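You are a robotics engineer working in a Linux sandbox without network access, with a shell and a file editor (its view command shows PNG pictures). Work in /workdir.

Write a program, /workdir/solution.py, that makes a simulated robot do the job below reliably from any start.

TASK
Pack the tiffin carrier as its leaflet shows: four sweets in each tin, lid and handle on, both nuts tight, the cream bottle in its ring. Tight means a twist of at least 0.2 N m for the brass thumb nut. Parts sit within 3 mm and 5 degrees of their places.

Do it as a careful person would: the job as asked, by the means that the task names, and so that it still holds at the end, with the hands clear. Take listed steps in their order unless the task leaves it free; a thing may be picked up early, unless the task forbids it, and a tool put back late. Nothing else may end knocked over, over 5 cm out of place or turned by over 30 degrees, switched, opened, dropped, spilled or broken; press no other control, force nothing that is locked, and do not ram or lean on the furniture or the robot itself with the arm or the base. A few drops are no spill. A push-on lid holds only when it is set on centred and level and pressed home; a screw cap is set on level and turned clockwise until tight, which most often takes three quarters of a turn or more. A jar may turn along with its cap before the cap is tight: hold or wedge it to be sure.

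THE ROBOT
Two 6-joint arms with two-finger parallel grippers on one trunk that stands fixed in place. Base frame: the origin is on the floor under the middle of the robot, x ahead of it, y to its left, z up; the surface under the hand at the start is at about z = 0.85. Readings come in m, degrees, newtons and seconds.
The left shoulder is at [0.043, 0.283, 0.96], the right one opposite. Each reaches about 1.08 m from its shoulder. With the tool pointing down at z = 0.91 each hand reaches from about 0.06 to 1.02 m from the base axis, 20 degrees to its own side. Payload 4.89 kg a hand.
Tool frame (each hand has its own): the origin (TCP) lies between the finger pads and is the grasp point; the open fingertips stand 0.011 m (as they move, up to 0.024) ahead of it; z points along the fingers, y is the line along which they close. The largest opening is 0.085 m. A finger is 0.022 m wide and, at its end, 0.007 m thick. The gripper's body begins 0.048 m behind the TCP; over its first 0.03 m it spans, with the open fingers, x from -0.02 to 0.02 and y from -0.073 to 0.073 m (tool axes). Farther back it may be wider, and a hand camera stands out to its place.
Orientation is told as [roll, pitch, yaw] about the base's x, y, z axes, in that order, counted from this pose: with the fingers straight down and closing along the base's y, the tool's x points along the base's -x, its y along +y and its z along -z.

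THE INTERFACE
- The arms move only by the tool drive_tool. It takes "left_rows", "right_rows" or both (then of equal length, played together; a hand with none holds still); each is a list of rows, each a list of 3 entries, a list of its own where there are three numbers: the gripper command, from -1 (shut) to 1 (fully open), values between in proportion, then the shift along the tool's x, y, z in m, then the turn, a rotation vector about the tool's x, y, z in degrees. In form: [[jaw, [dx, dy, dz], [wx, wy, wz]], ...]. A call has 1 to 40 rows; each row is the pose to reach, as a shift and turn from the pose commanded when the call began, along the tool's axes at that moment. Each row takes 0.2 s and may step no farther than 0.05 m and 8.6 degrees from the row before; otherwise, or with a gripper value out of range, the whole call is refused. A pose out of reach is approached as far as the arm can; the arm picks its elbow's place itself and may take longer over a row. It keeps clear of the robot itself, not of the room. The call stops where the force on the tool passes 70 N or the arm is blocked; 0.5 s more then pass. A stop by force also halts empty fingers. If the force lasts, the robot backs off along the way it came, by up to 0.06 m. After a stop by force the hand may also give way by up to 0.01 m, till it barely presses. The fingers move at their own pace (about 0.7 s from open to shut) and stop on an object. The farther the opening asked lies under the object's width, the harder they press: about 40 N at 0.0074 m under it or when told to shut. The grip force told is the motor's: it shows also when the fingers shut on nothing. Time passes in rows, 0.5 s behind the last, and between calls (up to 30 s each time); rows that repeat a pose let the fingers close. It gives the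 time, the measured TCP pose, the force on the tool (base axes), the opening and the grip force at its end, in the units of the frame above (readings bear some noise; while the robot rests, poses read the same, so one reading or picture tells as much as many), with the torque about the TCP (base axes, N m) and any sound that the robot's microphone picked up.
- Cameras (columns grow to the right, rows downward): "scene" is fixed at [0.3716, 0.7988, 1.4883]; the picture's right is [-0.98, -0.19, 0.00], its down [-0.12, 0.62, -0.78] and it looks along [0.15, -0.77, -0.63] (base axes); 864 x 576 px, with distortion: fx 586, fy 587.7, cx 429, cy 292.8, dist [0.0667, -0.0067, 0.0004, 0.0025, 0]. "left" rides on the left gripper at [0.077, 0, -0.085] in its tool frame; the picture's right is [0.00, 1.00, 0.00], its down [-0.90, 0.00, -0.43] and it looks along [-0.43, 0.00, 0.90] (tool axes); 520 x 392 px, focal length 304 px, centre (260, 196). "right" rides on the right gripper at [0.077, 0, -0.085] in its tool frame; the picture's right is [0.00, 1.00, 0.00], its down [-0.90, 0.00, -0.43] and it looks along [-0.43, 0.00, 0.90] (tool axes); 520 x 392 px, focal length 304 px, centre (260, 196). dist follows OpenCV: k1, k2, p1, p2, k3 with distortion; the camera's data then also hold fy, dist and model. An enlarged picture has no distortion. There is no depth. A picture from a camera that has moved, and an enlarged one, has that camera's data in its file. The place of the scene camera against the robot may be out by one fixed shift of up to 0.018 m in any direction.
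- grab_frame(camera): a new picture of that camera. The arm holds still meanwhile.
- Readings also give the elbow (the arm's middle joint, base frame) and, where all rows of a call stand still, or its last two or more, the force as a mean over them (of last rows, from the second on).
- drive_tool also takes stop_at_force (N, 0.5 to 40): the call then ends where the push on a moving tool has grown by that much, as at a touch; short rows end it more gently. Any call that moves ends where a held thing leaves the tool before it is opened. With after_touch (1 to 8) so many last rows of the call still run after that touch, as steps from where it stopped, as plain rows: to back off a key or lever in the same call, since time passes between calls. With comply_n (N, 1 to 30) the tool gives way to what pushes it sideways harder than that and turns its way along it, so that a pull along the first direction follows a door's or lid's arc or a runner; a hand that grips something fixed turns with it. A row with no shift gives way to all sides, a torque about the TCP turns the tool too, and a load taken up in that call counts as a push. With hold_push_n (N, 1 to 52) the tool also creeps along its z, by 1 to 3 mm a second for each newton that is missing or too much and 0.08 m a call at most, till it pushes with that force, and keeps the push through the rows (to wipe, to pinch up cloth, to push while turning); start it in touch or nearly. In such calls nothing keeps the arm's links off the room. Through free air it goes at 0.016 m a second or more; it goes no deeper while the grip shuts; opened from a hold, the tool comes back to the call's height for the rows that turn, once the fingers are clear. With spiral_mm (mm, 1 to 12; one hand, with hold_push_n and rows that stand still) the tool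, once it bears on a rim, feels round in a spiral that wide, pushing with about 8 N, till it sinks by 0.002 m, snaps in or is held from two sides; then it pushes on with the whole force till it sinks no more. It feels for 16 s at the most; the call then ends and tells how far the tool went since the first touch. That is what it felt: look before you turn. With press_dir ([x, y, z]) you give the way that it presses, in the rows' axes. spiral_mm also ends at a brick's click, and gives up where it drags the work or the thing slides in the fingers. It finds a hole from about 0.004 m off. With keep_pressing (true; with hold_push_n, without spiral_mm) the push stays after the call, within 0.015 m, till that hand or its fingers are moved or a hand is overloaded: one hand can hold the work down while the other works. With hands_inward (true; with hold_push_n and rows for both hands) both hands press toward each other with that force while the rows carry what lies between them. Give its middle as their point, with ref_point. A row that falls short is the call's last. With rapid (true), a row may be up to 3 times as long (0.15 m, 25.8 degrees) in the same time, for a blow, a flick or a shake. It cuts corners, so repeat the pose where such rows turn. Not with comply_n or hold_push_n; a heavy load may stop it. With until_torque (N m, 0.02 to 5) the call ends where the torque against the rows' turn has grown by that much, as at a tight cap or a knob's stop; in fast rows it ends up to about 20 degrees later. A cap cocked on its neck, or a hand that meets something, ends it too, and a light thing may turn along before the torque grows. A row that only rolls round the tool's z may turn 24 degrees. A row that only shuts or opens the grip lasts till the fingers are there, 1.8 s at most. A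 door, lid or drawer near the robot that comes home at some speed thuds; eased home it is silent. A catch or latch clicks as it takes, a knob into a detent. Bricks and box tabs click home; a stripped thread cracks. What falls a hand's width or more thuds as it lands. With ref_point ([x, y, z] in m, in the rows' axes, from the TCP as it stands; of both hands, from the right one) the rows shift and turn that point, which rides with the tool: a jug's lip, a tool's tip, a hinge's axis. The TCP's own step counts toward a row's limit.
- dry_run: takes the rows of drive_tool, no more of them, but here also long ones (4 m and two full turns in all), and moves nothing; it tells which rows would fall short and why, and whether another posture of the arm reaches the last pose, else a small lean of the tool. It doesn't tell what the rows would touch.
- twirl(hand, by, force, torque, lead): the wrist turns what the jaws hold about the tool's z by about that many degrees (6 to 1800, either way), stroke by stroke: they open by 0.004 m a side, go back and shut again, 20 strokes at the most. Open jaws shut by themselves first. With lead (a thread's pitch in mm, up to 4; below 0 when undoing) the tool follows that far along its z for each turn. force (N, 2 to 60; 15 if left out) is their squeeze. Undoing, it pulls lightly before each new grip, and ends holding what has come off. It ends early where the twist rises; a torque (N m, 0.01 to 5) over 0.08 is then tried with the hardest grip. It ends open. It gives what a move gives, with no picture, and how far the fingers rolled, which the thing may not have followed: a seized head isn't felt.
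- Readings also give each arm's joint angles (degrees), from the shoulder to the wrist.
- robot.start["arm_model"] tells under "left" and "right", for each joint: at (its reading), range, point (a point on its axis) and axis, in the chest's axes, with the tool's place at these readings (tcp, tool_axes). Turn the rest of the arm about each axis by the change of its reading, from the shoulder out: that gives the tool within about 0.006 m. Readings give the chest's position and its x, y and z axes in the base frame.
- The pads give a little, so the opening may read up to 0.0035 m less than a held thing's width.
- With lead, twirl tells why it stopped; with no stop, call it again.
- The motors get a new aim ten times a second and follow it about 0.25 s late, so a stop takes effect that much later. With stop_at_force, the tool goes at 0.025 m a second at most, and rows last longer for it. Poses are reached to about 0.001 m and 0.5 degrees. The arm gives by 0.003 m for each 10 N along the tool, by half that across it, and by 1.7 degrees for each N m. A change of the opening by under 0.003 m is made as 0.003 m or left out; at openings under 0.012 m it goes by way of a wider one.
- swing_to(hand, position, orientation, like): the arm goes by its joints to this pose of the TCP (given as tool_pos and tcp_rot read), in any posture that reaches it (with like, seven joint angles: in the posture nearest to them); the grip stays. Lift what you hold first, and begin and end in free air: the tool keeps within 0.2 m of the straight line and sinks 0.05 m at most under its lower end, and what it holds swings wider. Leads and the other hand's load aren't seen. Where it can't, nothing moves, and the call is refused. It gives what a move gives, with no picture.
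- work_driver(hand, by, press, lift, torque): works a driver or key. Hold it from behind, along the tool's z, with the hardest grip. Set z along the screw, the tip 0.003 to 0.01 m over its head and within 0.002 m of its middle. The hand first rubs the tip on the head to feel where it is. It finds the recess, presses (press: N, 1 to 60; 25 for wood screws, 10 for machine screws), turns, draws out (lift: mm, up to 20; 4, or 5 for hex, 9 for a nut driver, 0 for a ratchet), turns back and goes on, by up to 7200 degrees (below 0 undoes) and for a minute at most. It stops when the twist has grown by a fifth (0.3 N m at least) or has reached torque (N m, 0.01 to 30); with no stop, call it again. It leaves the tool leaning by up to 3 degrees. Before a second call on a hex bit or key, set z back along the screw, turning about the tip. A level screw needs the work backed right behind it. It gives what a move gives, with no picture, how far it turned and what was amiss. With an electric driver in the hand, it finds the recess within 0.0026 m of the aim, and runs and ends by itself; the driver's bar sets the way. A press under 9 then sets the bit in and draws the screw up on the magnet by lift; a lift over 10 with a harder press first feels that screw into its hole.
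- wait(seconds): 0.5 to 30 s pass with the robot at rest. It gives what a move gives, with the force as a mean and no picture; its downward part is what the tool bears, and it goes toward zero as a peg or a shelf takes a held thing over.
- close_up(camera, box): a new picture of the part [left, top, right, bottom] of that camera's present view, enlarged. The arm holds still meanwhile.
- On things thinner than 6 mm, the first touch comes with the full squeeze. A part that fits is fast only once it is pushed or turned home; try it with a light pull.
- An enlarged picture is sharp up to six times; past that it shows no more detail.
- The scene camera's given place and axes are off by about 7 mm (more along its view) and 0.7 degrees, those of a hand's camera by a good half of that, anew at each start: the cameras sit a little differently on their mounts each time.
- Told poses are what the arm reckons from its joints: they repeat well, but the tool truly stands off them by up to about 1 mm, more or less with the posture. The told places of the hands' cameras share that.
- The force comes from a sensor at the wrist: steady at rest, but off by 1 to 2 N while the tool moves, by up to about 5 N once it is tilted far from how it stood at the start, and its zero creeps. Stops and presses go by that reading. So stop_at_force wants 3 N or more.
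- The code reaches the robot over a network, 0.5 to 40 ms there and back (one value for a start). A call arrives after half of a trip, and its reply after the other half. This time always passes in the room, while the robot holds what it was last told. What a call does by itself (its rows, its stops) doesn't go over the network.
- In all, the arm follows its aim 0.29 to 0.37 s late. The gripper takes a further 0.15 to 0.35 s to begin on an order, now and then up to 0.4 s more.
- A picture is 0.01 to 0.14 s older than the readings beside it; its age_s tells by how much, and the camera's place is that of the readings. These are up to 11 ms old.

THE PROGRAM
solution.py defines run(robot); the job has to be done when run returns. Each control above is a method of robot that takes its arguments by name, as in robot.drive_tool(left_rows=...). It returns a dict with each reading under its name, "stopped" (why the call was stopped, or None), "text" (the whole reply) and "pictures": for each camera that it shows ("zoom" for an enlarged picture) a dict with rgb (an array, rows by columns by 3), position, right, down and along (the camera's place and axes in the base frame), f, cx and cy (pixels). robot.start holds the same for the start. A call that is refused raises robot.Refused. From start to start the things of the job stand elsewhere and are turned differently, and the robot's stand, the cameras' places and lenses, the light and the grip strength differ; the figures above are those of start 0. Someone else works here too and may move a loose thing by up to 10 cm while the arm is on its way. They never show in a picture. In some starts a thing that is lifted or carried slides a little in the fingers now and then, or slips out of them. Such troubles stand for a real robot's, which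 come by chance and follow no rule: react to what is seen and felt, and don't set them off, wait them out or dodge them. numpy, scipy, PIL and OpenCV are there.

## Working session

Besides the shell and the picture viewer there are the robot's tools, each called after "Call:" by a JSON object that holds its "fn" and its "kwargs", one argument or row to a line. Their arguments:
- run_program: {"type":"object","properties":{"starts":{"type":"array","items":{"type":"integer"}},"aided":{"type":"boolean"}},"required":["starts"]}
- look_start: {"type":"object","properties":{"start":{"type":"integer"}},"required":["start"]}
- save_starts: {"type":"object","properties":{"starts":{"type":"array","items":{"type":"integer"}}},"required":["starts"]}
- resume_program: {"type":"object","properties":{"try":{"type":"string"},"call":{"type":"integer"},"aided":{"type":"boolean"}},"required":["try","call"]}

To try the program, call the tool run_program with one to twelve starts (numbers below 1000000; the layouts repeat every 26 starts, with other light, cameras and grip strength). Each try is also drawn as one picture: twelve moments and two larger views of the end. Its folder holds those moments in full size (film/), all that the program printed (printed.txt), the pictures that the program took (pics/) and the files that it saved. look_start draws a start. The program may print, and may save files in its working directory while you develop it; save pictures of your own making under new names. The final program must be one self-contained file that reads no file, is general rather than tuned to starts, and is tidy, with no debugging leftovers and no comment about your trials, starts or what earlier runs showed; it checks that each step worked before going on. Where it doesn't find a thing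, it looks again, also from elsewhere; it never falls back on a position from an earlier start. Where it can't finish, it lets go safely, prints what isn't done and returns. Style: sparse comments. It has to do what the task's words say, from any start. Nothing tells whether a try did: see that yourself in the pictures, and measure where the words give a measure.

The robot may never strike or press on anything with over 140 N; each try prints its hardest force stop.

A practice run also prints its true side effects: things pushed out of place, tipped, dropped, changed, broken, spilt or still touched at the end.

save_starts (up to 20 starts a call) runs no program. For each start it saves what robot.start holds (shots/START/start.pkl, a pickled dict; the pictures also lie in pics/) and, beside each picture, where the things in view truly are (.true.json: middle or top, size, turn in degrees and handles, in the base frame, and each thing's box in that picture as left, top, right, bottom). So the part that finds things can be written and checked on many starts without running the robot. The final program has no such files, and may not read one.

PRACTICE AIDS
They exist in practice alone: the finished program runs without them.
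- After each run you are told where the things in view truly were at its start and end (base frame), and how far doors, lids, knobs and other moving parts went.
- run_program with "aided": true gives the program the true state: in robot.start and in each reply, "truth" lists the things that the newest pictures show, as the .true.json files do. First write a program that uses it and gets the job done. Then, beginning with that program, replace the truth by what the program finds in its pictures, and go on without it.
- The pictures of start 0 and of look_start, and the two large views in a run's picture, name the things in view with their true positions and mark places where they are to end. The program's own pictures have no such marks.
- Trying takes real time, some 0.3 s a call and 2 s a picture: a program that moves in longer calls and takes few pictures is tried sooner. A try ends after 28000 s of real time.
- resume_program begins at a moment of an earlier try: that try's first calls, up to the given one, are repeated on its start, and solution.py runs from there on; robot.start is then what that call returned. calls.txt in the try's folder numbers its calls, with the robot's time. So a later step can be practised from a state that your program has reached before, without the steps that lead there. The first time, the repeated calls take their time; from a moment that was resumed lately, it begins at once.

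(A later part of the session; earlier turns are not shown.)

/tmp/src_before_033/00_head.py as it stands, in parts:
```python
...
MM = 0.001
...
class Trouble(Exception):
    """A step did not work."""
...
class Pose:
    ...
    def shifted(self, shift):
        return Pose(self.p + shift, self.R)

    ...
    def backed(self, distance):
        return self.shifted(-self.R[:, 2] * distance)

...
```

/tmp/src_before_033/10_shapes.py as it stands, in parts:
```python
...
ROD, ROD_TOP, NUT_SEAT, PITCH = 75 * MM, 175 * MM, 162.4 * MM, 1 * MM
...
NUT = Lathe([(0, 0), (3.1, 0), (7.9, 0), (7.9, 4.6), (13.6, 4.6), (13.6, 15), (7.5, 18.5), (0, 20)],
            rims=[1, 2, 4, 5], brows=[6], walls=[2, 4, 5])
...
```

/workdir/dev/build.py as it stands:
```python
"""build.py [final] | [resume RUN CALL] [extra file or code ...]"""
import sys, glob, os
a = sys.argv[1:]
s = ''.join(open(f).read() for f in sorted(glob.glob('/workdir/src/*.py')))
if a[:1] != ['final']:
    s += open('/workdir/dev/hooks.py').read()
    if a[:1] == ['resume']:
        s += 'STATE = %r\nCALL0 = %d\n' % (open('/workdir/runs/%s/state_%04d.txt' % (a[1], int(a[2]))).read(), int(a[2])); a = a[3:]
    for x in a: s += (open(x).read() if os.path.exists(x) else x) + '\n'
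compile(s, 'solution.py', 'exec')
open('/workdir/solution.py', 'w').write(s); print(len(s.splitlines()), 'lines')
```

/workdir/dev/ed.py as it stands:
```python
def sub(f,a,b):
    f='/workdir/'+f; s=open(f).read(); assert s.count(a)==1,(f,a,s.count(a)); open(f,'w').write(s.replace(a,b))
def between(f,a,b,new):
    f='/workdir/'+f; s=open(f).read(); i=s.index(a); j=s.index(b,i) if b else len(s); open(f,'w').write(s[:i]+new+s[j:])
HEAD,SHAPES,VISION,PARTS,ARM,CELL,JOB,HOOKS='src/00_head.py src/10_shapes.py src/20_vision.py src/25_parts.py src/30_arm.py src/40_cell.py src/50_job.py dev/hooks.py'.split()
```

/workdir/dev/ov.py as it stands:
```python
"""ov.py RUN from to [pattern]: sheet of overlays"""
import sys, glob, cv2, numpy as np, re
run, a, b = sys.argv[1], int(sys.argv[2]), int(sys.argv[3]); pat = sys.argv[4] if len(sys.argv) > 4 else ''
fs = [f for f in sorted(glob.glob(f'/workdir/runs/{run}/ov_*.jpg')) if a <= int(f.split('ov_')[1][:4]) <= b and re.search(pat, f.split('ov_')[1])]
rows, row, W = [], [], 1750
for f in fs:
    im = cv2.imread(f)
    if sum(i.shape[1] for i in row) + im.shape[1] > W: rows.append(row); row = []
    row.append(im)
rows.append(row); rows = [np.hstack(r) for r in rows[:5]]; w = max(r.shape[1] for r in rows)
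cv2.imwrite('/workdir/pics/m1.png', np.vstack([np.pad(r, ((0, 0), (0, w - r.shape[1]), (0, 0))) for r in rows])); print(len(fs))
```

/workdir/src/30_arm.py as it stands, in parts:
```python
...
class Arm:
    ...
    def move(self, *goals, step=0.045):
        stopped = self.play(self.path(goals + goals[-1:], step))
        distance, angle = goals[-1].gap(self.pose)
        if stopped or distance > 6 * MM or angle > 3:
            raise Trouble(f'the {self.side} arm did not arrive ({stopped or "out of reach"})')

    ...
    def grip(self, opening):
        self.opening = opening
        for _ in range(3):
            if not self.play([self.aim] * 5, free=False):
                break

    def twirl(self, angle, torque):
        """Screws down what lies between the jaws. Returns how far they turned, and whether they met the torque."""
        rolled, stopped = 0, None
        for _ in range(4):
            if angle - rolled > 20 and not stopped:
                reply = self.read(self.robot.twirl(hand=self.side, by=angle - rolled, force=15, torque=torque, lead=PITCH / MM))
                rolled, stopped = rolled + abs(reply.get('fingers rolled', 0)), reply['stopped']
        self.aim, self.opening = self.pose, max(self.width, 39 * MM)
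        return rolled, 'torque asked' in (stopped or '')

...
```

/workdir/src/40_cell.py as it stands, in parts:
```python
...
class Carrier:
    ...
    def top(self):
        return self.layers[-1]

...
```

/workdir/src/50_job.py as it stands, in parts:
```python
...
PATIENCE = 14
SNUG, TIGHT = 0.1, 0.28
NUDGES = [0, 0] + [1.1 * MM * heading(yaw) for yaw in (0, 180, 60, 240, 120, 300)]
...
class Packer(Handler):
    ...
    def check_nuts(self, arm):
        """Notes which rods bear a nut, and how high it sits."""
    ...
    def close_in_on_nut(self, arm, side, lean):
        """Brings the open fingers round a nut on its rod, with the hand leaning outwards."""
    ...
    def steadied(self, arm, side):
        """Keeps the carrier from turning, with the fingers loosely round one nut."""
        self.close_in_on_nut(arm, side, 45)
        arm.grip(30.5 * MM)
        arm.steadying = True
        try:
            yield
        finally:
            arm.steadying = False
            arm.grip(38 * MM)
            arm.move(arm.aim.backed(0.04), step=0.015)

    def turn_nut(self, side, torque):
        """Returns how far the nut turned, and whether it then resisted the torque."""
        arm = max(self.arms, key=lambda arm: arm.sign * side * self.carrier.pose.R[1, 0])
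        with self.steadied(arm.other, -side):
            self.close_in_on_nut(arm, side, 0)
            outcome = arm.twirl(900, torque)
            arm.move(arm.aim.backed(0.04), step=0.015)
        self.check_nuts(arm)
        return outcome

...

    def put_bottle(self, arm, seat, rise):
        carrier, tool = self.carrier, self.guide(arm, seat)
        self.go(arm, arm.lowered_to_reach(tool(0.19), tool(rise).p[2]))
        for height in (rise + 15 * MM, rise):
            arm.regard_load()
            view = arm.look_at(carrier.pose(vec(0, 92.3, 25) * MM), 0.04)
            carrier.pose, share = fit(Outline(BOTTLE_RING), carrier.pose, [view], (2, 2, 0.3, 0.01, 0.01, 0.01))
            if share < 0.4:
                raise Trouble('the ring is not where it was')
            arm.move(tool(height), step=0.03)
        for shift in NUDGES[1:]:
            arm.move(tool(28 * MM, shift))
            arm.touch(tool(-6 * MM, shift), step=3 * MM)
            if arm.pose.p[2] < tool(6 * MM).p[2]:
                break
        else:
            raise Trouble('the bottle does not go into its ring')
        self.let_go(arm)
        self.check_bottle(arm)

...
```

```bash
cd /workdir/dev; python3 - <<'EOF'
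from ed import *
sub(JOB, "SNUG, TIGHT = 0.1, 0.28", "SNUG, TIGHT = 0.1, (0.3, 0.25, 0.22)")
sub(ARM, "Returns how far they turned, and whether they met the torque.", "Returns whether they met the torque.")
sub(ARM, "return rolled, 'torque asked' in (stopped or '')", "return 'torque asked' in (stopped or '')")
sub(JOB, """        arm.grip(30.5 * MM)
        arm.steadying = True
""", """        arm.grip(30.5 * MM)
        arm.move(arm.aim.shifted(self.carrier.pose.R[:, 1] * side * 2 * MM))
        arm.steadying = True
""")
between(JOB, "    def turn_nut(self, side, torque):", "    def put_bottle(", '''    def turn_nut(self, side, angle, torques):
        """Returns whether the nut resisted one of these torques; weak fingers slip before they reach the higher ones."""
        arm = max(self.arms, key=lambda arm: arm.sign * side * self.carrier.pose.R[1, 0])
        with self.steadied(arm.other, -side):
            self.close_in_on_nut(arm, side, 0)
            met = any(arm.twirl(angle, torque) for torque in torques)
            arm.move(arm.aim.backed(0.04), step=0.015)
        self.check_nuts(arm)
        return met

    def tighten_nuts(self):
        """Tightens the nuts in turn, gently at first. The last round makes good what one has eased on the other."""
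        carrier = self.carrier
        order = sorted(carrier.nuts, key=lambda side: -carrier.nuts[side].pose.p[2])
        for angle, torques in ((900, [SNUG]), (120, TIGHT), (120, TIGHT)):
            held = [not carrier.bare_rods and self.turn_nut(side, angle, torques) for side in order]
        gaps = [nut.pose.p[2] - NUT.height / 2 - NUT_SEAT for nut in carrier.nuts.values()]
        carrier.tight = all(held) and len(gaps) == 2 and max(gaps) < 2.5 * MM and carrier.top.pose.tilt < 2.5
        if not carrier.tight:
            raise Trouble('the nuts are not tight')

''')
EOF
cd ..; for d in runs/029* runs/033* runs/034* runs/028*; do echo -n "$(basename $d):$(grep -h 'regard_load \(green\|pink\|yellow\) tin' $d/log.txt | head -1 | sed 's/.*sq //; s/ cpu.*//')/$(grep -h 'regard_load thumb' $d/log.txt | tail -1 | sed 's/.*sq //; s/ cpu.*//') "; done; echo; for s in 149 130 140 135; do echo == $s; Q=1 python3 dev/lg.py 034_start$s | grep -E "TROUBLE|trouble|set_aside|stopped|survey" | cut -c1-170; done; python3 dev/grips.py 034
```

```text
029_start102:18.7/21.7 029_start103:30.4/20.5 029_start104:31.5/26.9 029_start105:29.8/19.5 029_start106:30.1/26.1 029_start107:19.8/22.8 029_start113:25.0/21.9 029_start114:22.4/25.3 033_start130:32.3/32.0 033_start135:39.8/29.5 033_start140:17.9/19.7 033_start149:19.2/21.6 034_start130:32.3/27.6 034_start135:39.9/33.7 034_start140:18.4/20.5 034_start149:19.2/21.9 028_start76:/ 028_start77:/ 028_start78:/ 028_start79:/ 028_start80:/ 028_start81:/ 028_start87:/ 028_start88:/ 
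== 149
   128 survey coc 57 56 54 40/83 | gol 51 50 49 49 25/88 20/89 | flo 60 41 39 38 | thu 56 56/49 | cre 65/3
   779 TROUBLE -> the right arm did not arrive (stopped in row 5 (right hand): the held thing left the tool; the commanded pose is now the measured one)
   869 survey gol 21/88 | thu 39/179 | cre 60
== 130
   129 survey coc 71/30 66/24 62 61 | gol 60/22 56 50 43 22/91 | flo 61 59 56 38 | thu 61 42/86 | cre 68 27/87
   475 TROUBLE -> the golden yolk sweet is no longer there
   564 survey gol 51 25 | flo 65 61 57 43 | thu 66 36/87 | cre 70 21/86 | pin 100 | lid 100 | han 100
== 140
   129 survey coc 57 53 53 51 | gol 55/25 49 49 48 20/94 | flo 55 54 39/84 38 | thu 58 56 | cre 58 | gre 100 | yel 100 | pin 100 | lid 100/7 | han 100
   335 TROUBLE -> the golden yolk sweet is no longer there
   427 survey gol 54/25 53 50 47 | flo 58 52 44 43/84 | thu 58 56 | cre 72 | pin 100 | lid 100/9 | han 100
   786 TROUBLE -> the left arm did not arrive (stopped in row 13 (left hand): the held thing left the tool; the commanded pose is now the measured one)
   877 survey gol 28/78 21/22 20/89 | thu 60 60 | cre 68 34/87 | lid 100 | han 100
== 135
   144 survey coc 56 52 51 51 | gol 48/23 43 41 41 25/88 21/92 | flo 52 49 43 42 | thu 55 50 | cre 73
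   193 TROUBLE -> the right arm did not arrive (stopped in row 1 (right hand): the held thing left the tool; the commanded pose is now the measured one)
   290 survey coc 59 55 53 52 | gol 50 47/23 45 45 | flo 53 46 46 44 | thu 55 55 | cre 73 | yel 100 | pin 100 | lid 100 | han 100
   447 TROUBLE -> the golden yolk sweet is no longer there
   537 survey coc | gol 44/24 44 42 36 20/89 | flo 56 53 45 38 | thu 55 55 | cre 76 | pin 100 | lid 100 | han 100
coconut pudding 20
  ask 30.9 20 width [29.9 29.9 31.2 31.6 31.6] sq [0.  0.2 0.5 1.8 2.3] slips 0 flick 4
      034_start130 172 right t0 l0 (30.9, 30.9, 0.2) flick 1 slip False [(21.3, 30.9, 0.0), (20.6, 30.9, 0.0), (20.9, 30.9, 0.2)]
      034_start135 185 right t0 l0 (30.9, 29.9, 2.3) flick 1 slip False [(21.9, 29.9, 2.1), (21.7, 29.9, 2.3)]
      034_start140 169 right t0 l0 (30.9, 31.3, 0.5) flick 1 slip False [(22.0, 31.3, 0.4), (22.2, 31.3, 0.2), (22.0, 31.3, 0.7)]
      034_start140 239 right t0 l0 (30.9, 31.3, 0.6) flick 1 slip False [(22.0, 31.3, 0.3), (22.0, 31.3, 0.3), (22.5, 31.3, 0.9)]
golden yolk sweet 19
  ask 30.9 19 width [32.  32.  32.7 32.9 32.9] sq [1.2 1.4 3.1 4.7 5.4] slips 0 flick 3
      034_start130 424 right t0 l0 (30.9, 32.4, 3.6) flick 1 slip False [(18.2, 32.4, 3.5), (18.0, 32.4, 3.4), (18.5, 32.4, 3.7)]
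      034_start135 600 right t0 l0 (30.9, 32.9, 4.7) flick 1 slip False [(20.1, 32.9, 4.7), (19.8, 32.9, 4.4), (20.0, 32.9, 5.0)]
      034_start149 373 right t0 l0 (30.9, 32.0, 1.4) flick 1 slip False [(19.2, 32.0, 1.7), (18.2, 32.0, 1.0), (17.7, 32.0, 1.3)]
flower dumpling 18
  ask 30.9 18 width [30.4 30.9 31.3 31.5 31.6] sq [0.1 0.1 0.5 0.9 1.8] slips 0 flick 2
      034_start140 607 right t0 l0 (30.9, 31.5, 0.5) flick 1 slip False [(19.0, 31.5, 0.6), (18.9, 31.5, 0.9), (18.5, 31.5, 0.7)]
      034_start140 739 right t0 l0 (30.9, 31.5, 0.1) flick 1 slip False [(19.4, 31.3, 0.6), (18.9, 31.3, 0.5), (18.4, 31.5, 0.2)]grep: runs/028_start76/log.txt: No such file or directory
grep: runs/028_start76/log.txt: No such file or directory
grep: runs/028_start77/log.txt: No such file or directory
grep: runs/028_start77/log.txt: No such file or directory
grep: runs/028_start78/log.txt: No such file or directory
grep: runs/028_start78/log.txt: No such file or directory
grep: runs/028_start79/log.txt: No such file or directory
grep: runs/028_start79/log.txt: No such file or directory
grep: runs/028_start80/log.txt: No such file or directory
grep: runs/028_start80/log.txt: No such file or directory
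grep: runs/028_start81/log.txt: No such file or directory
grep: runs/028_start81/log.txt: No such file or directory
grep: runs/028_start87/log.txt: No such file or directory
grep: runs/028_start87/log.txt: No such file or directory
grep: runs/028_start88/log.txt: No such file or directory
grep: runs/028_start88/log.txt: No such file or directory
```

```bash
cd /workdir; python3 dev/lg.py 034_start135 178 196 | cut -c1-200; python3 dev/lg.py 034_start149 765 900 | grep -v "identify find\|fit find" | cut -c1-170 | tail -32
```

```text
 L[-0.  -1.   0.6]t0.3 0.95
178/160s coconu: icoc.54 r(516,-216 t0) g29.9/2.3 .67 .69
   193 TROUBLE -> the right arm did not arrive (stopped in row 1 (right hand): the held thing left the tool; the commanded pose is now the measured one)
     .69
 ithu.62 r(540,-90 t0) g26.0/20.7 .47
   779 TROUBLE -> the right arm did not arrive (stopped in row 5 (right hand): the held thing left the tool; the commanded pose is now the measured one)
   869 survey gol 21/88 | thu 39/179 | cre 60
     z172.9s.55 z167.6s.00
   875 NOTE nuts [('tiffin frame', [591.0, 31.0, 945.0], {'yaw': -90.0, 'tilt': 0, 'foot_top_z': [0.858, 1.033]})]
875/1072s thumb : ithu.61 r(578,-106 t180) g26.8/21.4 .37 .39 .40
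```

```bash
cd /workdir
python3 dev/build.py 'MAX_TROUBLES=7'
```

```text
1992 lines
```

Call:
{"fn": "run_program", "kwargs": {
  "starts": [163,167,170,171,172,176,178,179]
}}

```text
start 163: the program ran to its end; ended at 1893 s after 1344 calls; force stops 0; side effects: none; picture: runs/035_start163/film.png
truly, at the start (base frame, m): tiffin frame middle [0.591, -0.02, 0.945], turned -90.0 degrees; green tiffin tin middle [0.666, 0.34, 0.882], turned -56.0 degrees; coconut pudding middle [0.566, -0.402, 0.868], turned -128.0 degrees; coconut pudding middle [0.567, -0.297, 0.868], turned 107.0 degrees; coconut pudding middle [0.494, -0.2, 0.868], turned -1.0 degrees; coconut pudding middle [0.577, -0.171, 0.868], turned -171.0 degrees; yellow tiffin tin middle [0.62, 0.155, 0.882], turned 0.0 degrees; golden yolk sweet middle [0.631, -0.363, 0.871], turned 90.0 degrees; golden yolk sweet middle [0.631, -0.297, 0.871], turned 107.0 degrees; golden yolk sweet middle [0.633, -0.184, 0.871], turned 98.0 degrees; golden yolk sweet middle [0.732, -0.095, 0.867], turned -22.0 degrees; pink tiffin tin middle [0.424, -0.384, 0.882], turned 148.0 degrees; flower dumpling middle [0.695, -0.363, 0.871], turned 90.0 degrees; flower dumpling middle [0.715, -0.292, 0.871], turned 172.0 degrees; flower dumpling middle [0.695, -0.231, 0.871], turned 124.0 degrees; flower dumpling middle [0.695, -0.165, 0.871], turned 141.0 degrees
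truly, at the end (base frame, m): tiffin frame middle [0.592, -0.02, 0.945], turned -90.0 degrees; green tiffin tin middle [0.618, -0.02, 0.888], turned -90.0 degrees; coconut pudding middle [0.642, 0.004, 0.882], turned 38.0 degrees; yellow tiffin tin middle [0.617, -0.02, 0.932], turned -90.0 degrees; pink tiffin tin middle [0.617, -0.02, 0.976], turned -90.0 degrees; blue tiffin lid middle [0.617, -0.02, 1.004], turned -90.0 degrees; tiffin handle middle [0.616, -0.019, 1.033], turned 90.0 degrees; little cream bottle middle [0.525, -0.02, 0.901], turned -133.0 degrees; brass thumb nut middle [0.616, 0.055, 1.03], turned 57.0 degrees; brass thumb nut middle [0.617, -0.095, 1.03], turned 108.0 degrees; cookie can lid middle [0.67, 0.65, 0.952], turned 90.0 degrees; empty cookie can middle [0.67, 0.54, 0.9], turned 90.0 degrees; cookie can lid middle [0.665, 0.435, 0.852], turned 90.0 degrees; cashew cookie middle [0.67, 0.65, 0.893], turned 90.0 degrees; full cookie can middle [0.67, 0.65, 0.9], turned 90.0 degrees; cashew cookie middle [0.67, 0.65, 0.884], turned 90.0 degrees
Looking again: the coconut pudding has slipped
Looking again: the coconut pudding is no longer there
Looking again: the coconut pudding has slipped
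The carrier is packed.

start 167: the program ran to its end; ended at 1670 s after 1076 calls; force stops 0; side effects: none; picture: runs/035_start167/film.png
truly, at the start (base frame, m): tiffin frame middle [0.691, 0.03, 0.945], turned -90.0 degrees; green tiffin tin middle [0.798, 0.421, 0.882], turned -117.0 degrees; coconut pudding middle [0.681, -0.382, 0.864], turned 25.0 degrees; coconut pudding middle [0.655, -0.296, 0.868], turned -159.0 degrees; coconut pudding middle [0.667, -0.181, 0.868], turned 124.0 degrees; coconut pudding middle [0.525, 0.107, 0.868], turned 112.0 degrees; yellow tiffin tin middle [0.72, 0.205, 0.882], turned 0.0 degrees; golden yolk sweet middle [0.739, -0.331, 0.871], turned -14.0 degrees; golden yolk sweet middle [0.726, -0.268, 0.871], turned 70.0 degrees; golden yolk sweet middle [0.731, -0.181, 0.871], turned 124.0 degrees; golden yolk sweet middle [0.753, -0.122, 0.871], turned -106.0 degrees; pink tiffin tin middle [0.536, -0.359, 0.882], turned -79.0 degrees; flower dumpling middle [0.6, -0.145, 0.871], turned 108.0 degrees; flower dumpling middle [0.795, -0.247, 0.871], turned 107.0 degrees; flower dumpling middle [0.832, -0.152, 0.867], turned -79.0 degrees; flower dumpling middle [0.814, -0.057, 0.871], turned 179.0 degrees
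truly, at the end (base frame, m): tiffin frame middle [0.692, 0.031, 0.945], turned -91.0 degrees; green tiffin tin middle [0.716, 0.03, 0.888], turned 88.0 degrees; yellow tiffin tin middle [0.717, 0.031, 0.932], turned 89.0 degrees; pink tiffin tin middle [0.717, 0.031, 0.976], turned 89.0 degrees; flower dumpling middle [0.694, 0.056, 0.973], turned 108.0 degrees; blue tiffin lid middle [0.716, 0.03, 1.004], turned -92.0 degrees; tiffin handle middle [0.716, 0.031, 1.033], turned -92.0 degrees; little cream bottle middle [0.625, 0.032, 0.901], turned 24.0 degrees; brass thumb nut middle [0.718, 0.105, 1.03], turned -46.0 degrees; brass thumb nut middle [0.714, -0.045, 1.03], turned 176.0 degrees
Looking again: the right arm did not arrive (stopped in row 5 (right hand): the held thing left the tool; the commanded pose is now the measured one)
The carrier is packed.

start 170: the program ran to its end; ended at 1665 s after 1093 calls; force stops 0; side effects: none; picture: runs/035_start170/film.png
truly, at the start (base frame, m): tiffin frame middle [0.641, 0.08, 0.945], turned -90.0 degrees; green tiffin tin middle [0.685, 0.467, 0.882], turned 154.0 degrees; coconut pudding middle [0.432, -0.067, 0.865], turned -40.0 degrees; coconut pudding middle [0.622, -0.331, 0.864], turned -43.0 degrees; coconut pudding middle [0.601, -0.183, 0.868], turned -41.0 degrees; coconut pudding middle [0.531, -0.118, 0.868], turned -64.0 degrees; yellow tiffin tin middle [0.67, 0.255, 0.882], turned 0.0 degrees; golden yolk sweet middle [0.617, -0.257, 0.871], turned -107.0 degrees; golden yolk sweet middle [0.681, -0.197, 0.871], turned 107.0 degrees; golden yolk sweet middle [0.681, -0.131, 0.871], turned 124.0 degrees; golden yolk sweet middle [0.681, -0.065, 0.871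], turned 141.0 degrees; pink tiffin tin middle [0.491, -0.244, 0.882], turned -85.0 degrees; flower dumpling middle [0.73, -0.249, 0.871], turned 173.0 degrees; flower dumpling middle [0.815, -0.202, 0.863], turned -11.0 degrees; flower dumpling middle [0.745, -0.131, 0.871], turned 124.0 degrees; flower dumpling middle [0.782, -0.026, 0.867], turned 54.0 degrees
truly, at the end (base frame, m): tiffin frame middle [0.643, 0.082, 0.945], turned -92.0 degrees; green tiffin tin middle [0.666, 0.081, 0.888], turned -92.0 degrees; yellow tiffin tin middle [0.666, 0.081, 0.932], turned -92.0 degrees; pink tiffin tin middle [0.667, 0.081, 0.976], turned -92.0 degrees; blue tiffin lid middle [0.666, 0.08, 1.004], turned 88.0 degrees; tiffin handle middle [0.666, 0.081, 1.033], turned -92.0 degrees; little cream bottle middle [0.575, 0.085, 0.901], turned -171.0 degrees; brass thumb nut middle [0.664, 0.006, 1.03], turned -61.0 degrees; cookie can lid middle [0.715, 0.535, 0.852], turned 90.0 degrees; empty cookie can middle [0.72, 0.64, 0.9], turned 90.0 degrees
Looking again: the coconut pudding has slipped
The carrier is packed.

start 171: the program ran to its end; ended at 1799 s after 1201 calls; force stops 0; side effects: none; picture: runs/035_start171/film.png
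truly, at the start (base frame, m): tiffin frame middle [0.491, -0.07, 0.945], turned -90.0 degrees; green tiffin tin middle [0.53, 0.31, 0.882], turned -66.0 degrees; coconut pudding middle [0.28, -0.189, 0.865], turned 53.0 degrees; coconut pudding middle [0.508, -0.42, 0.868], turned 65.0 degrees; coconut pudding middle [0.462, -0.365, 0.868], turned 177.0 degrees; coconut pudding middle [0.413, -0.252, 0.868], turned -6.0 degrees; yellow tiffin tin middle [0.52, 0.105, 0.882], turned 0.0 degrees; golden yolk sweet middle [0.279, -0.245, 0.867], turned -163.0 degrees; golden yolk sweet middle [0.531, -0.347, 0.871], turned 107.0 degrees; golden yolk sweet middle [0.531, -0.223, 0.871], turned 1.0 degrees; golden yolk sweet middle [0.634, -0.136, 0.867], turned -40.0 degrees; pink tiffin tin middle [0.358, -0.385, 0.882], turned -90.0 degrees; flower dumpling middle [0.631, -0.421, 0.867], turned -18.0 degrees; flower dumpling middle [0.643, -0.34, 0.863], turned -5.0 degrees; flower dumpling middle [0.595, -0.281, 0.871], turned 124.0 degrees; flower dumpling middle [0.595, -0.215, 0.871], turned 141.0 degrees
truly, at the end (base frame, m): tiffin frame middle [0.492, -0.072, 0.945], turned -90.0 degrees; green tiffin tin middle [0.517, -0.072, 0.888], turned -91.0 degrees; yellow tiffin tin middle [0.516, -0.072, 0.932], turned -90.0 degrees; pink tiffin tin middle [0.516, -0.072, 0.976], turned 90.0 degrees; blue tiffin lid middle [0.517, -0.072, 1.004], turned 89.0 degrees; little cream bottle middle [0.425, -0.071, 0.901], turned -173.0 degrees; cookie can lid middle [0.57, 0.6, 0.952], turned 90.0 degrees; empty cookie can middle [0.57, 0.49, 0.9], turned 90.0 degrees; cashew cookie middle [0.57, 0.6, 0.893], turned 90.0 degrees; full cookie can middle [0.57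, 0.6, 0.9], turned 90.0 degrees; cashew cookie middle [0.57, 0.6, 0.884], turned 90.0 degrees; cashew cookie middle [0.57, 0.6, 0.875], turned 90.0 degrees; cookie can lid middle [0.565, 0.385, 0.852], turned 90.0 degrees; cashew cookie middle [0.57, 0.6, 0.866], turned 90.0 degrees; cashew cookie middle [0.57, 0.6, 0.857], turned 90.0 degrees; wafer rolls bag middle [0.619, -0.539, 0.863]
Looking again: the coconut pudding is no longer there
The carrier is packed.

start 172: the program ran to its end; ended at 1623 s after 990 calls; force stops 0; side effects: none; picture: runs/035_start172/film.png
truly, at the start (base frame, m): tiffin frame middle [0.653, 0.023, 0.945], turned -92.0 degrees; green tiffin tin middle [0.659, 0.368, 0.882], turned 178.0 degrees; coconut pudding middle [0.601, -0.392, 0.865], turned 174.0 degrees; coconut pudding middle [0.558, -0.306, 0.868], turned 119.0 degrees; coconut pudding middle [0.502, -0.158, 0.868], turned -19.0 degrees; coconut pudding middle [0.519, 0.051, 0.868], turned 159.0 degrees; yellow tiffin tin middle [0.62, 0.205, 0.882], turned 0.0 degrees; golden yolk sweet middle [0.573, -0.237, 0.871], turned 101.0 degrees; golden yolk sweet middle [0.631, -0.247, 0.871], turned 107.0 degrees; golden yolk sweet middle [0.631, -0.181, 0.871], turned 124.0 degrees; golden yolk sweet middle [0.631, -0.115, 0.871], turned 141.0 degrees; pink tiffin tin middle [0.458, -0.285, 0.882], turned -90.0 degrees; flower dumpling middle [0.368, -0.153, 0.865], turned 97.0 degrees; flower dumpling middle [0.695, -0.247, 0.871], turned 107.0 degrees; flower dumpling middle [0.695, -0.181, 0.871], turned 124.0 degrees; flower dumpling middle [0.733, -0.122, 0.867], turned 40.0 degrees
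truly, at the end (base frame, m): tiffin frame middle [0.653, 0.024, 0.945], turned -93.0 degrees; green tiffin tin middle [0.677, 0.023, 0.888], turned 87.0 degrees; coconut pudding middle [0.703, 0.046, 0.882], turned -104.0 degrees; yellow tiffin tin middle [0.677, 0.023, 0.932], turned -94.0 degrees; pink tiffin tin middle [0.677, 0.022, 0.976], turned -93.0 degrees; blue tiffin lid middle [0.677, 0.022, 1.004], turned -94.0 degrees; tiffin handle middle [0.677, 0.024, 1.033], turned -94.0 degrees; little cream bottle middle [0.585, 0.028, 0.901], turned 84.0 degrees; brass thumb nut middle [0.673, -0.052, 1.03], turned 137.0 degrees; empty cookie can middle [0.67, 0.59, 0.9], turned 90.0 degrees; cookie can lid middle [0.665, 0.485, 0.852], turned 90.0 degrees; cookie can lid middle [0.67, 0.7, 0.952], turned 90.0 degrees; wafer rolls bag middle [0.719, -0.439, 0.863]; cashew cookie middle [0.67, 0.7, 0.893], turned 90.0 degrees; full cookie can middle [0.67, 0.7, 0.9], turned 90.0 degrees; cashew cookie middle [0.67, 0.7, 0.884], turned 90.0 degrees
The carrier is packed.

start 176: the program ran to its end; ended at 1592 s after 973 calls; force stops 0; side effects: none; picture: runs/035_start176/film.png
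truly, at the start (base frame, m): tiffin frame middle [0.641, -0.07, 0.945], turned -90.0 degrees; green tiffin tin middle [0.667, 0.332, 0.882], turned 90.0 degrees; coconut pudding middle [0.619, -0.478, 0.865], turned -22.0 degrees; coconut pudding middle [0.441, -0.187, 0.868], turned -19.0 degrees; coconut pudding middle [0.546, -0.191, 0.868], turned -64.0 degrees; coconut pudding middle [0.555, -0.259, 0.868], turned -25.0 degrees; yellow tiffin tin middle [0.67, 0.105, 0.882], turned 0.0 degrees; golden yolk sweet middle [0.62, -0.386, 0.871], turned -60.0 degrees; golden yolk sweet middle [0.678, -0.363, 0.871], turned -78.0 degrees; golden yolk sweet middle [0.681, -0.281, 0.871], turned 124.0 degrees; golden yolk sweet middle [0.681, -0.215, 0.871], turned 141.0 degrees; pink tiffin tin middle [0.508, -0.385, 0.882], turned -90.0 degrees; flower dumpling middle [0.617, -0.275, 0.871], turned 60.0 degrees; flower dumpling middle [0.816, -0.364, 0.863], turned 10.0 degrees; flower dumpling middle [0.787, -0.266, 0.863], turned 87.0 degrees; flower dumpling middle [0.782, -0.212, 0.867], turned 81.0 degrees
truly, at the end (base frame, m): tiffin frame middle [0.644, -0.071, 0.945], turned -91.0 degrees; green tiffin tin middle [0.668, -0.071, 0.888], turned -91.0 degrees; yellow tiffin tin middle [0.668, -0.072, 0.932], turned 89.0 degrees; pink tiffin tin middle [0.669, -0.072, 0.976], turned 89.0 degrees; blue tiffin lid middle [0.669, -0.072, 1.004], turned 89.0 degrees; tiffin handle middle [0.669, -0.072, 1.033], turned -91.0 degrees; little cream bottle middle [0.576, -0.071, 0.901], turned -165.0 degrees; brass thumb nut middle [0.667, -0.147, 1.03], turned 19.0 degrees; brass thumb nut middle [0.67, 0.003, 1.03], turned -4.0 degrees; cookie can lid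 middle [0.72, 0.6, 0.952], turned 90.0 degrees; empty cookie can middle [0.72, 0.49, 0.9], turned 90.0 degrees; cashew cookie middle [0.72, 0.6, 0.893], turned 90.0 degrees; full cookie can middle [0.72, 0.6, 0.9], turned 90.0 degrees; cashew cookie middle [0.72, 0.6, 0.884], turned 90.0 degrees; cashew cookie middle [0.72, 0.6, 0.875], turned 90.0 degrees; cookie can lid middle [0.715, 0.385, 0.852], turned 90.0 degrees
The carrier is packed.

start 178: the program ran to its end; ended at 1697 s after 1109 calls; force stops 0; side effects: none; picture: runs/035_start178/film.png
truly, at the start (base frame, m): tiffin frame middle [0.591, 0.03, 0.945], turned -90.0 degrees; green tiffin tin middle [0.654, 0.4, 0.882], turned -49.0 degrees; coconut pudding middle [0.551, -0.31, 0.868], turned 37.0 degrees; coconut pudding middle [0.561, -0.363, 0.868], turned -5.0 degrees; coconut pudding middle [0.567, -0.181, 0.868], turned 124.0 degrees; coconut pudding middle [0.553, -0.113, 0.868], turned -83.0 degrees; yellow tiffin tin middle [0.62, 0.205, 0.882], turned 0.0 degrees; golden yolk sweet middle [0.631, -0.313, 0.871], turned 90.0 degrees; golden yolk sweet middle [0.631, -0.247, 0.871], turned 107.0 degrees; golden yolk sweet middle [0.631, -0.181, 0.871], turned 124.0 degrees; golden yolk sweet middle [0.669, -0.108, 0.871], turned -29.0 degrees; pink tiffin tin middle [0.418, -0.302, 0.882], turned -65.0 degrees; flower dumpling middle [0.695, -0.313, 0.871], turned 90.0 degrees; flower dumpling middle [0.695, -0.247, 0.871], turned 107.0 degrees; flower dumpling middle [0.695, -0.181, 0.871], turned 124.0 degrees; flower dumpling middle [0.74, -0.104, 0.863], turned 4.0 degrees
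truly, at the end (base frame, m): tiffin frame middle [0.592, 0.03, 0.945], turned -91.0 degrees; green tiffin tin middle [0.616, 0.029, 0.888], turned -92.0 degrees; yellow tiffin tin middle [0.617, 0.029, 0.932], turned -91.0 degrees; pink tiffin tin middle [0.617, 0.029, 0.976], turned 89.0 degrees; blue tiffin lid middle [0.616, 0.029, 1.004], turned -90.0 degrees; tiffin handle middle [0.616, 0.028, 1.033], turned -91.0 degrees; little cream bottle middle [0.524, 0.031, 0.901], turned -94.0 degrees; brass thumb nut middle [0.617, 0.104, 1.03], turned 90.0 degrees; brass thumb nut middle [0.614, -0.046, 1.03], turned 129.0 degrees; empty cookie can middle [0.67, 0.59, 0.9], turned 90.0 degrees; cookie can lid middle [0.665, 0.485, 0.852], turned 90.0 degrees; wafer rolls bag middle [0.719, -0.439, 0.863]; cashew cookie middle [0.67, 0.7, 0.893], turned 90.0 degrees; full cookie can middle [0.67, 0.7, 0.9], turned 90.0 degrees; cashew cookie middle [0.67, 0.7, 0.884], turned 90.0 degrees; cashew cookie middle [0.67, 0.7, 0.875], turned 90.0 degrees
Looking again: the thumb nut has slipped
The carrier is packed.

start 179: the program ran to its end; ended at 161 s after 174 calls; force stops 0; side effects: pinto tin green is still touched; picture: runs/035_start179/film.png
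truly, at the start (base frame, m): tiffin frame middle [0.691, -0.02, 0.945], turned -90.0 degrees; green tiffin tin middle [0.776, 0.368, 0.882], turned 142.0 degrees; coconut pudding middle [0.709, -0.419, 0.868], turned 163.0 degrees; coconut pudding middle [0.654, -0.397, 0.868], turned 85.0 degrees; coconut pudding middle [0.493, -0.217, 0.868], turned -171.0 degrees; coconut pudding middle [0.563, -0.005, 0.868], turned 80.0 degrees; yellow tiffin tin middle [0.72, 0.155, 0.882], turned 0.0 degrees; golden yolk sweet middle [0.731, -0.363, 0.871], turned 90.0 degrees; golden yolk sweet middle [0.731, -0.297, 0.871], turned 107.0 degrees; golden yolk sweet middle [0.731, -0.231, 0.871], turned 124.0 degrees; golden yolk sweet middle [0.731, -0.165, 0.871], turned 141.0 degrees; pink tiffin tin middle [0.558, -0.335, 0.882], turned -90.0 degrees; flower dumpling middle [0.798, -0.402, 0.871], turned -152.0 degrees; flower dumpling middle [0.795, -0.297, 0.871], turned 107.0 degrees; flower dumpling middle [0.795, -0.231, 0.871], turned 124.0 degrees; flower dumpling middle [0.831, -0.17, 0.867], turned -82.0 degrees
truly, at the end (base frame, m): tiffin frame middle [0.69, -0.02, 0.945], turned -89.0 degrees; green tiffin tin middle [0.715, -0.021, 0.89], turned 91.0 degrees; coconut pudding middle [0.709, -0.419, 0.868], turned 163.0 degrees; coconut pudding middle [0.654, -0.397, 0.868], turned 85.0 degrees; coconut pudding middle [0.493, -0.217, 0.868], turned -171.0 degrees; coconut pudding middle [0.563, -0.005, 0.868], turned 80.0 degrees; yellow tiffin tin middle [0.72, 0.155, 0.882], turned 0.0 degrees; golden yolk sweet middle [0.731, -0.363, 0.871], turned 90.0 degrees; golden yolk sweet middle [0.731, -0.297, 0.871], turned 107.0 degrees; golden yolk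 sweet middle [0.731, -0.231, 0.871], turned 124.0 degrees; golden yolk sweet middle [0.731, -0.165, 0.871], turned 141.0 degrees; pink tiffin tin middle [0.558, -0.335, 0.882], turned -90.0 degrees; flower dumpling middle [0.798, -0.402, 0.871], turned -152.0 degrees; flower dumpling middle [0.795, -0.297, 0.871], turned 107.0 degrees; flower dumpling middle [0.795, -0.231, 0.871], turned 124.0 degrees; flower dumpling middle [0.832, -0.17, 0.867], turned -82.0 degrees
Looking again: the green tin sticks on the rods
Looking again: there is no room to set the green tin down
Looking again: there is no room to set the green tin down
Looking again: there is no room to set the green tin down
Looking again: there is no room to set the green tin down
Looking again: there is no room to set the green tin down
Looking again: there is no room to set the green tin down
Looking again: there is no room to set the green tin down
```

```bash
cd /workdir; awk '/STEP green/{p=1} p' runs/035_start179/log.txt | cut -c1-210 | head -40; python3 dev/ov.py 035_start179 135 175
```

```text
[128 71] === STEP green tin
[136 107]  fit measure (715.1 -18.8 858.4 t0.3 y90.0) moved [-0.4  0.   0.4] 0.4 share 0.89
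[136 107]  fit measure (715.2 -19.0 858.0 t0.0 y90.2) moved [ 0.2 -0.2 -0. ] 0.2 share 0.93
[143 114]  fit inspect (776.2 369.4 857.7 t0.3 y141.7) moved [-0.1  0.  -0. ] 0.0 share 0.91
[143 114] seek left green tin (776.2 369.4 857.7 t0.3 y141.7) hold [738. 322. 909.] yaw -38 lean [-0. -0.  0.] cpu 1.7
[145 117]  fit close_in (776.4 369.3 857.7 t0.2 y141.6) moved [ 0.2 -0.1  0.1] 0.1 share 0.90
[146 120] touch left False left [0.2 0.3 0.4] F [-0.3  0.5  0.7] T [-0.07 -0.03  0.02] cpu 0.0
[147 122] grip left asked 0.0 width 3.9 squeeze 32.0 cpu 0.0
[149 124]  fit load_seen (776.0 369.7 916.7 t0.5 y141.9) moved [ 0.  0. -0.] 0.0 share 0.92
[149 124]  fit load_seen (776.0 369.7 916.7 t0.5 y141.9) moved [-0.1 -0.   0.1] 0.1 share 0.93
[149 124]  fit load_seen (776.0 369.7 916.7 t0.5 y141.9) moved [ 0.1  0.  -0.1] 0.1 share 0.92
[149 124] regard_load green tin (0.4 61.1 51.6 t179.7 y-0.2) w 3.9 sq 30.8 cpu 0.1
[151 128]  fit load_seen (713.9 -18.4 1025.5 t0.2 y90.4) moved [-0.  0.  0.] 0.0 share 0.91
[151 128]  fit load_seen (713.9 -18.4 1025.5 t0.2 y90.4) moved [-0.3  0.2  0.4] 0.3 share 0.91
[151 128]  fit load_seen (713.9 -18.4 1025.6 t0.3 y90.4) moved [ 0.3 -0.2 -0.4] 0.5 share 0.91
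[151 128] regard_load green tin (1.0 60.3 51.8 t179.6 y-0.3) w 3.9 sq 31.8 cpu 0.1
[152 128]  fit measure (715.2 -18.4 858.0 t0.0 y90.2) moved [-0.1  0.6 -0. ] 0.0 share 0.86
[152 128]  fit measure (715.3 -19.0 858.0 t0.0 y90.2) moved [ 0.1 -0.6  0. ] 0.1 share 1.00
[154 132] touch left False left [-0.2 -0.4 -0.6] F [-0.2  0.6 -0.9] T [-0.08  0.07  0.01] cpu 0.0
[155 139] touch left True left [-0.1 -0.2 12.2] F [-0.6  0.  -1. ] T [0.   0.01 0.02] cpu 0.0
[157 141] touch left True left [-0.1  0.1 11. ] F [-0.3  0.1  0.7] T [-0.12 -0.05  0.03] cpu 0.0
[159 144] touch left True left [ 0.1  0.1 11.3] F [0.  0.1 0. ] T [-0.11  0.05 -0.01] cpu 0.0
[161 146] touch left True left [ 0.2 -0.5 10.7] F [-0.4  0.1  0.8] T [-0.07 -0.04  0.01] cpu 0.0
[163 148] touch left True left [-0.8  0.7 10.8] F [-0.9  0.7  1.3] T [-0.16 -0.08  0.  ] cpu 0.0
[165 150] touch left True left [ 1.6 -0.2 11. ] F [-0.9  0.3  0.3] T [-0.05 -0.03 -0.01] cpu 0.0
[167 153] touch left True left [-1.  -0.6 10.7] F [0.1 0.1 1. ] T [-0.04  0.02  0.  ] cpu 0.0
[169 155] touch left True left [ 1.   1.7 10.9] F [-0.3 -0.1  0.9] T [ 0.   -0.05  0.  ] cpu 0.0
[171 157] touch left True left [-0.5 -2.  10.9] F [-0.3 -0.3  1. ] T [ 0.03 -0.01  0.01] cpu 0.0
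[173 160] touch left True left [-0.7  1.5 10.8] F [ 0.1 -0.5  1.4] T [ 0.02  0.   -0.01] cpu 0.0
[174 161] TROUBLE -> the green tin sticks on the rods
[174 161] trouble in set_aside there is no room to set the green tin down
[174 161] TROUBLE -> there is no room to set the green tin down
[174 161] trouble in set_aside there is no room to set the green tin down
[174 161] TROUBLE -> there is no room to set the green tin down
[174 161] trouble in set_aside there is no room to set the green tin down
[174 161] TROUBLE -> there is no room to set the green tin down
[174 161] trouble in set_aside there is no room to set the green tin down
[174 161] TROUBLE -> there is no room to set the green tin down
[174 161] trouble in set_aside there is no room to set the green tin down
[174 161] TROUBLE -> there is no room to set the green tin down
12
```

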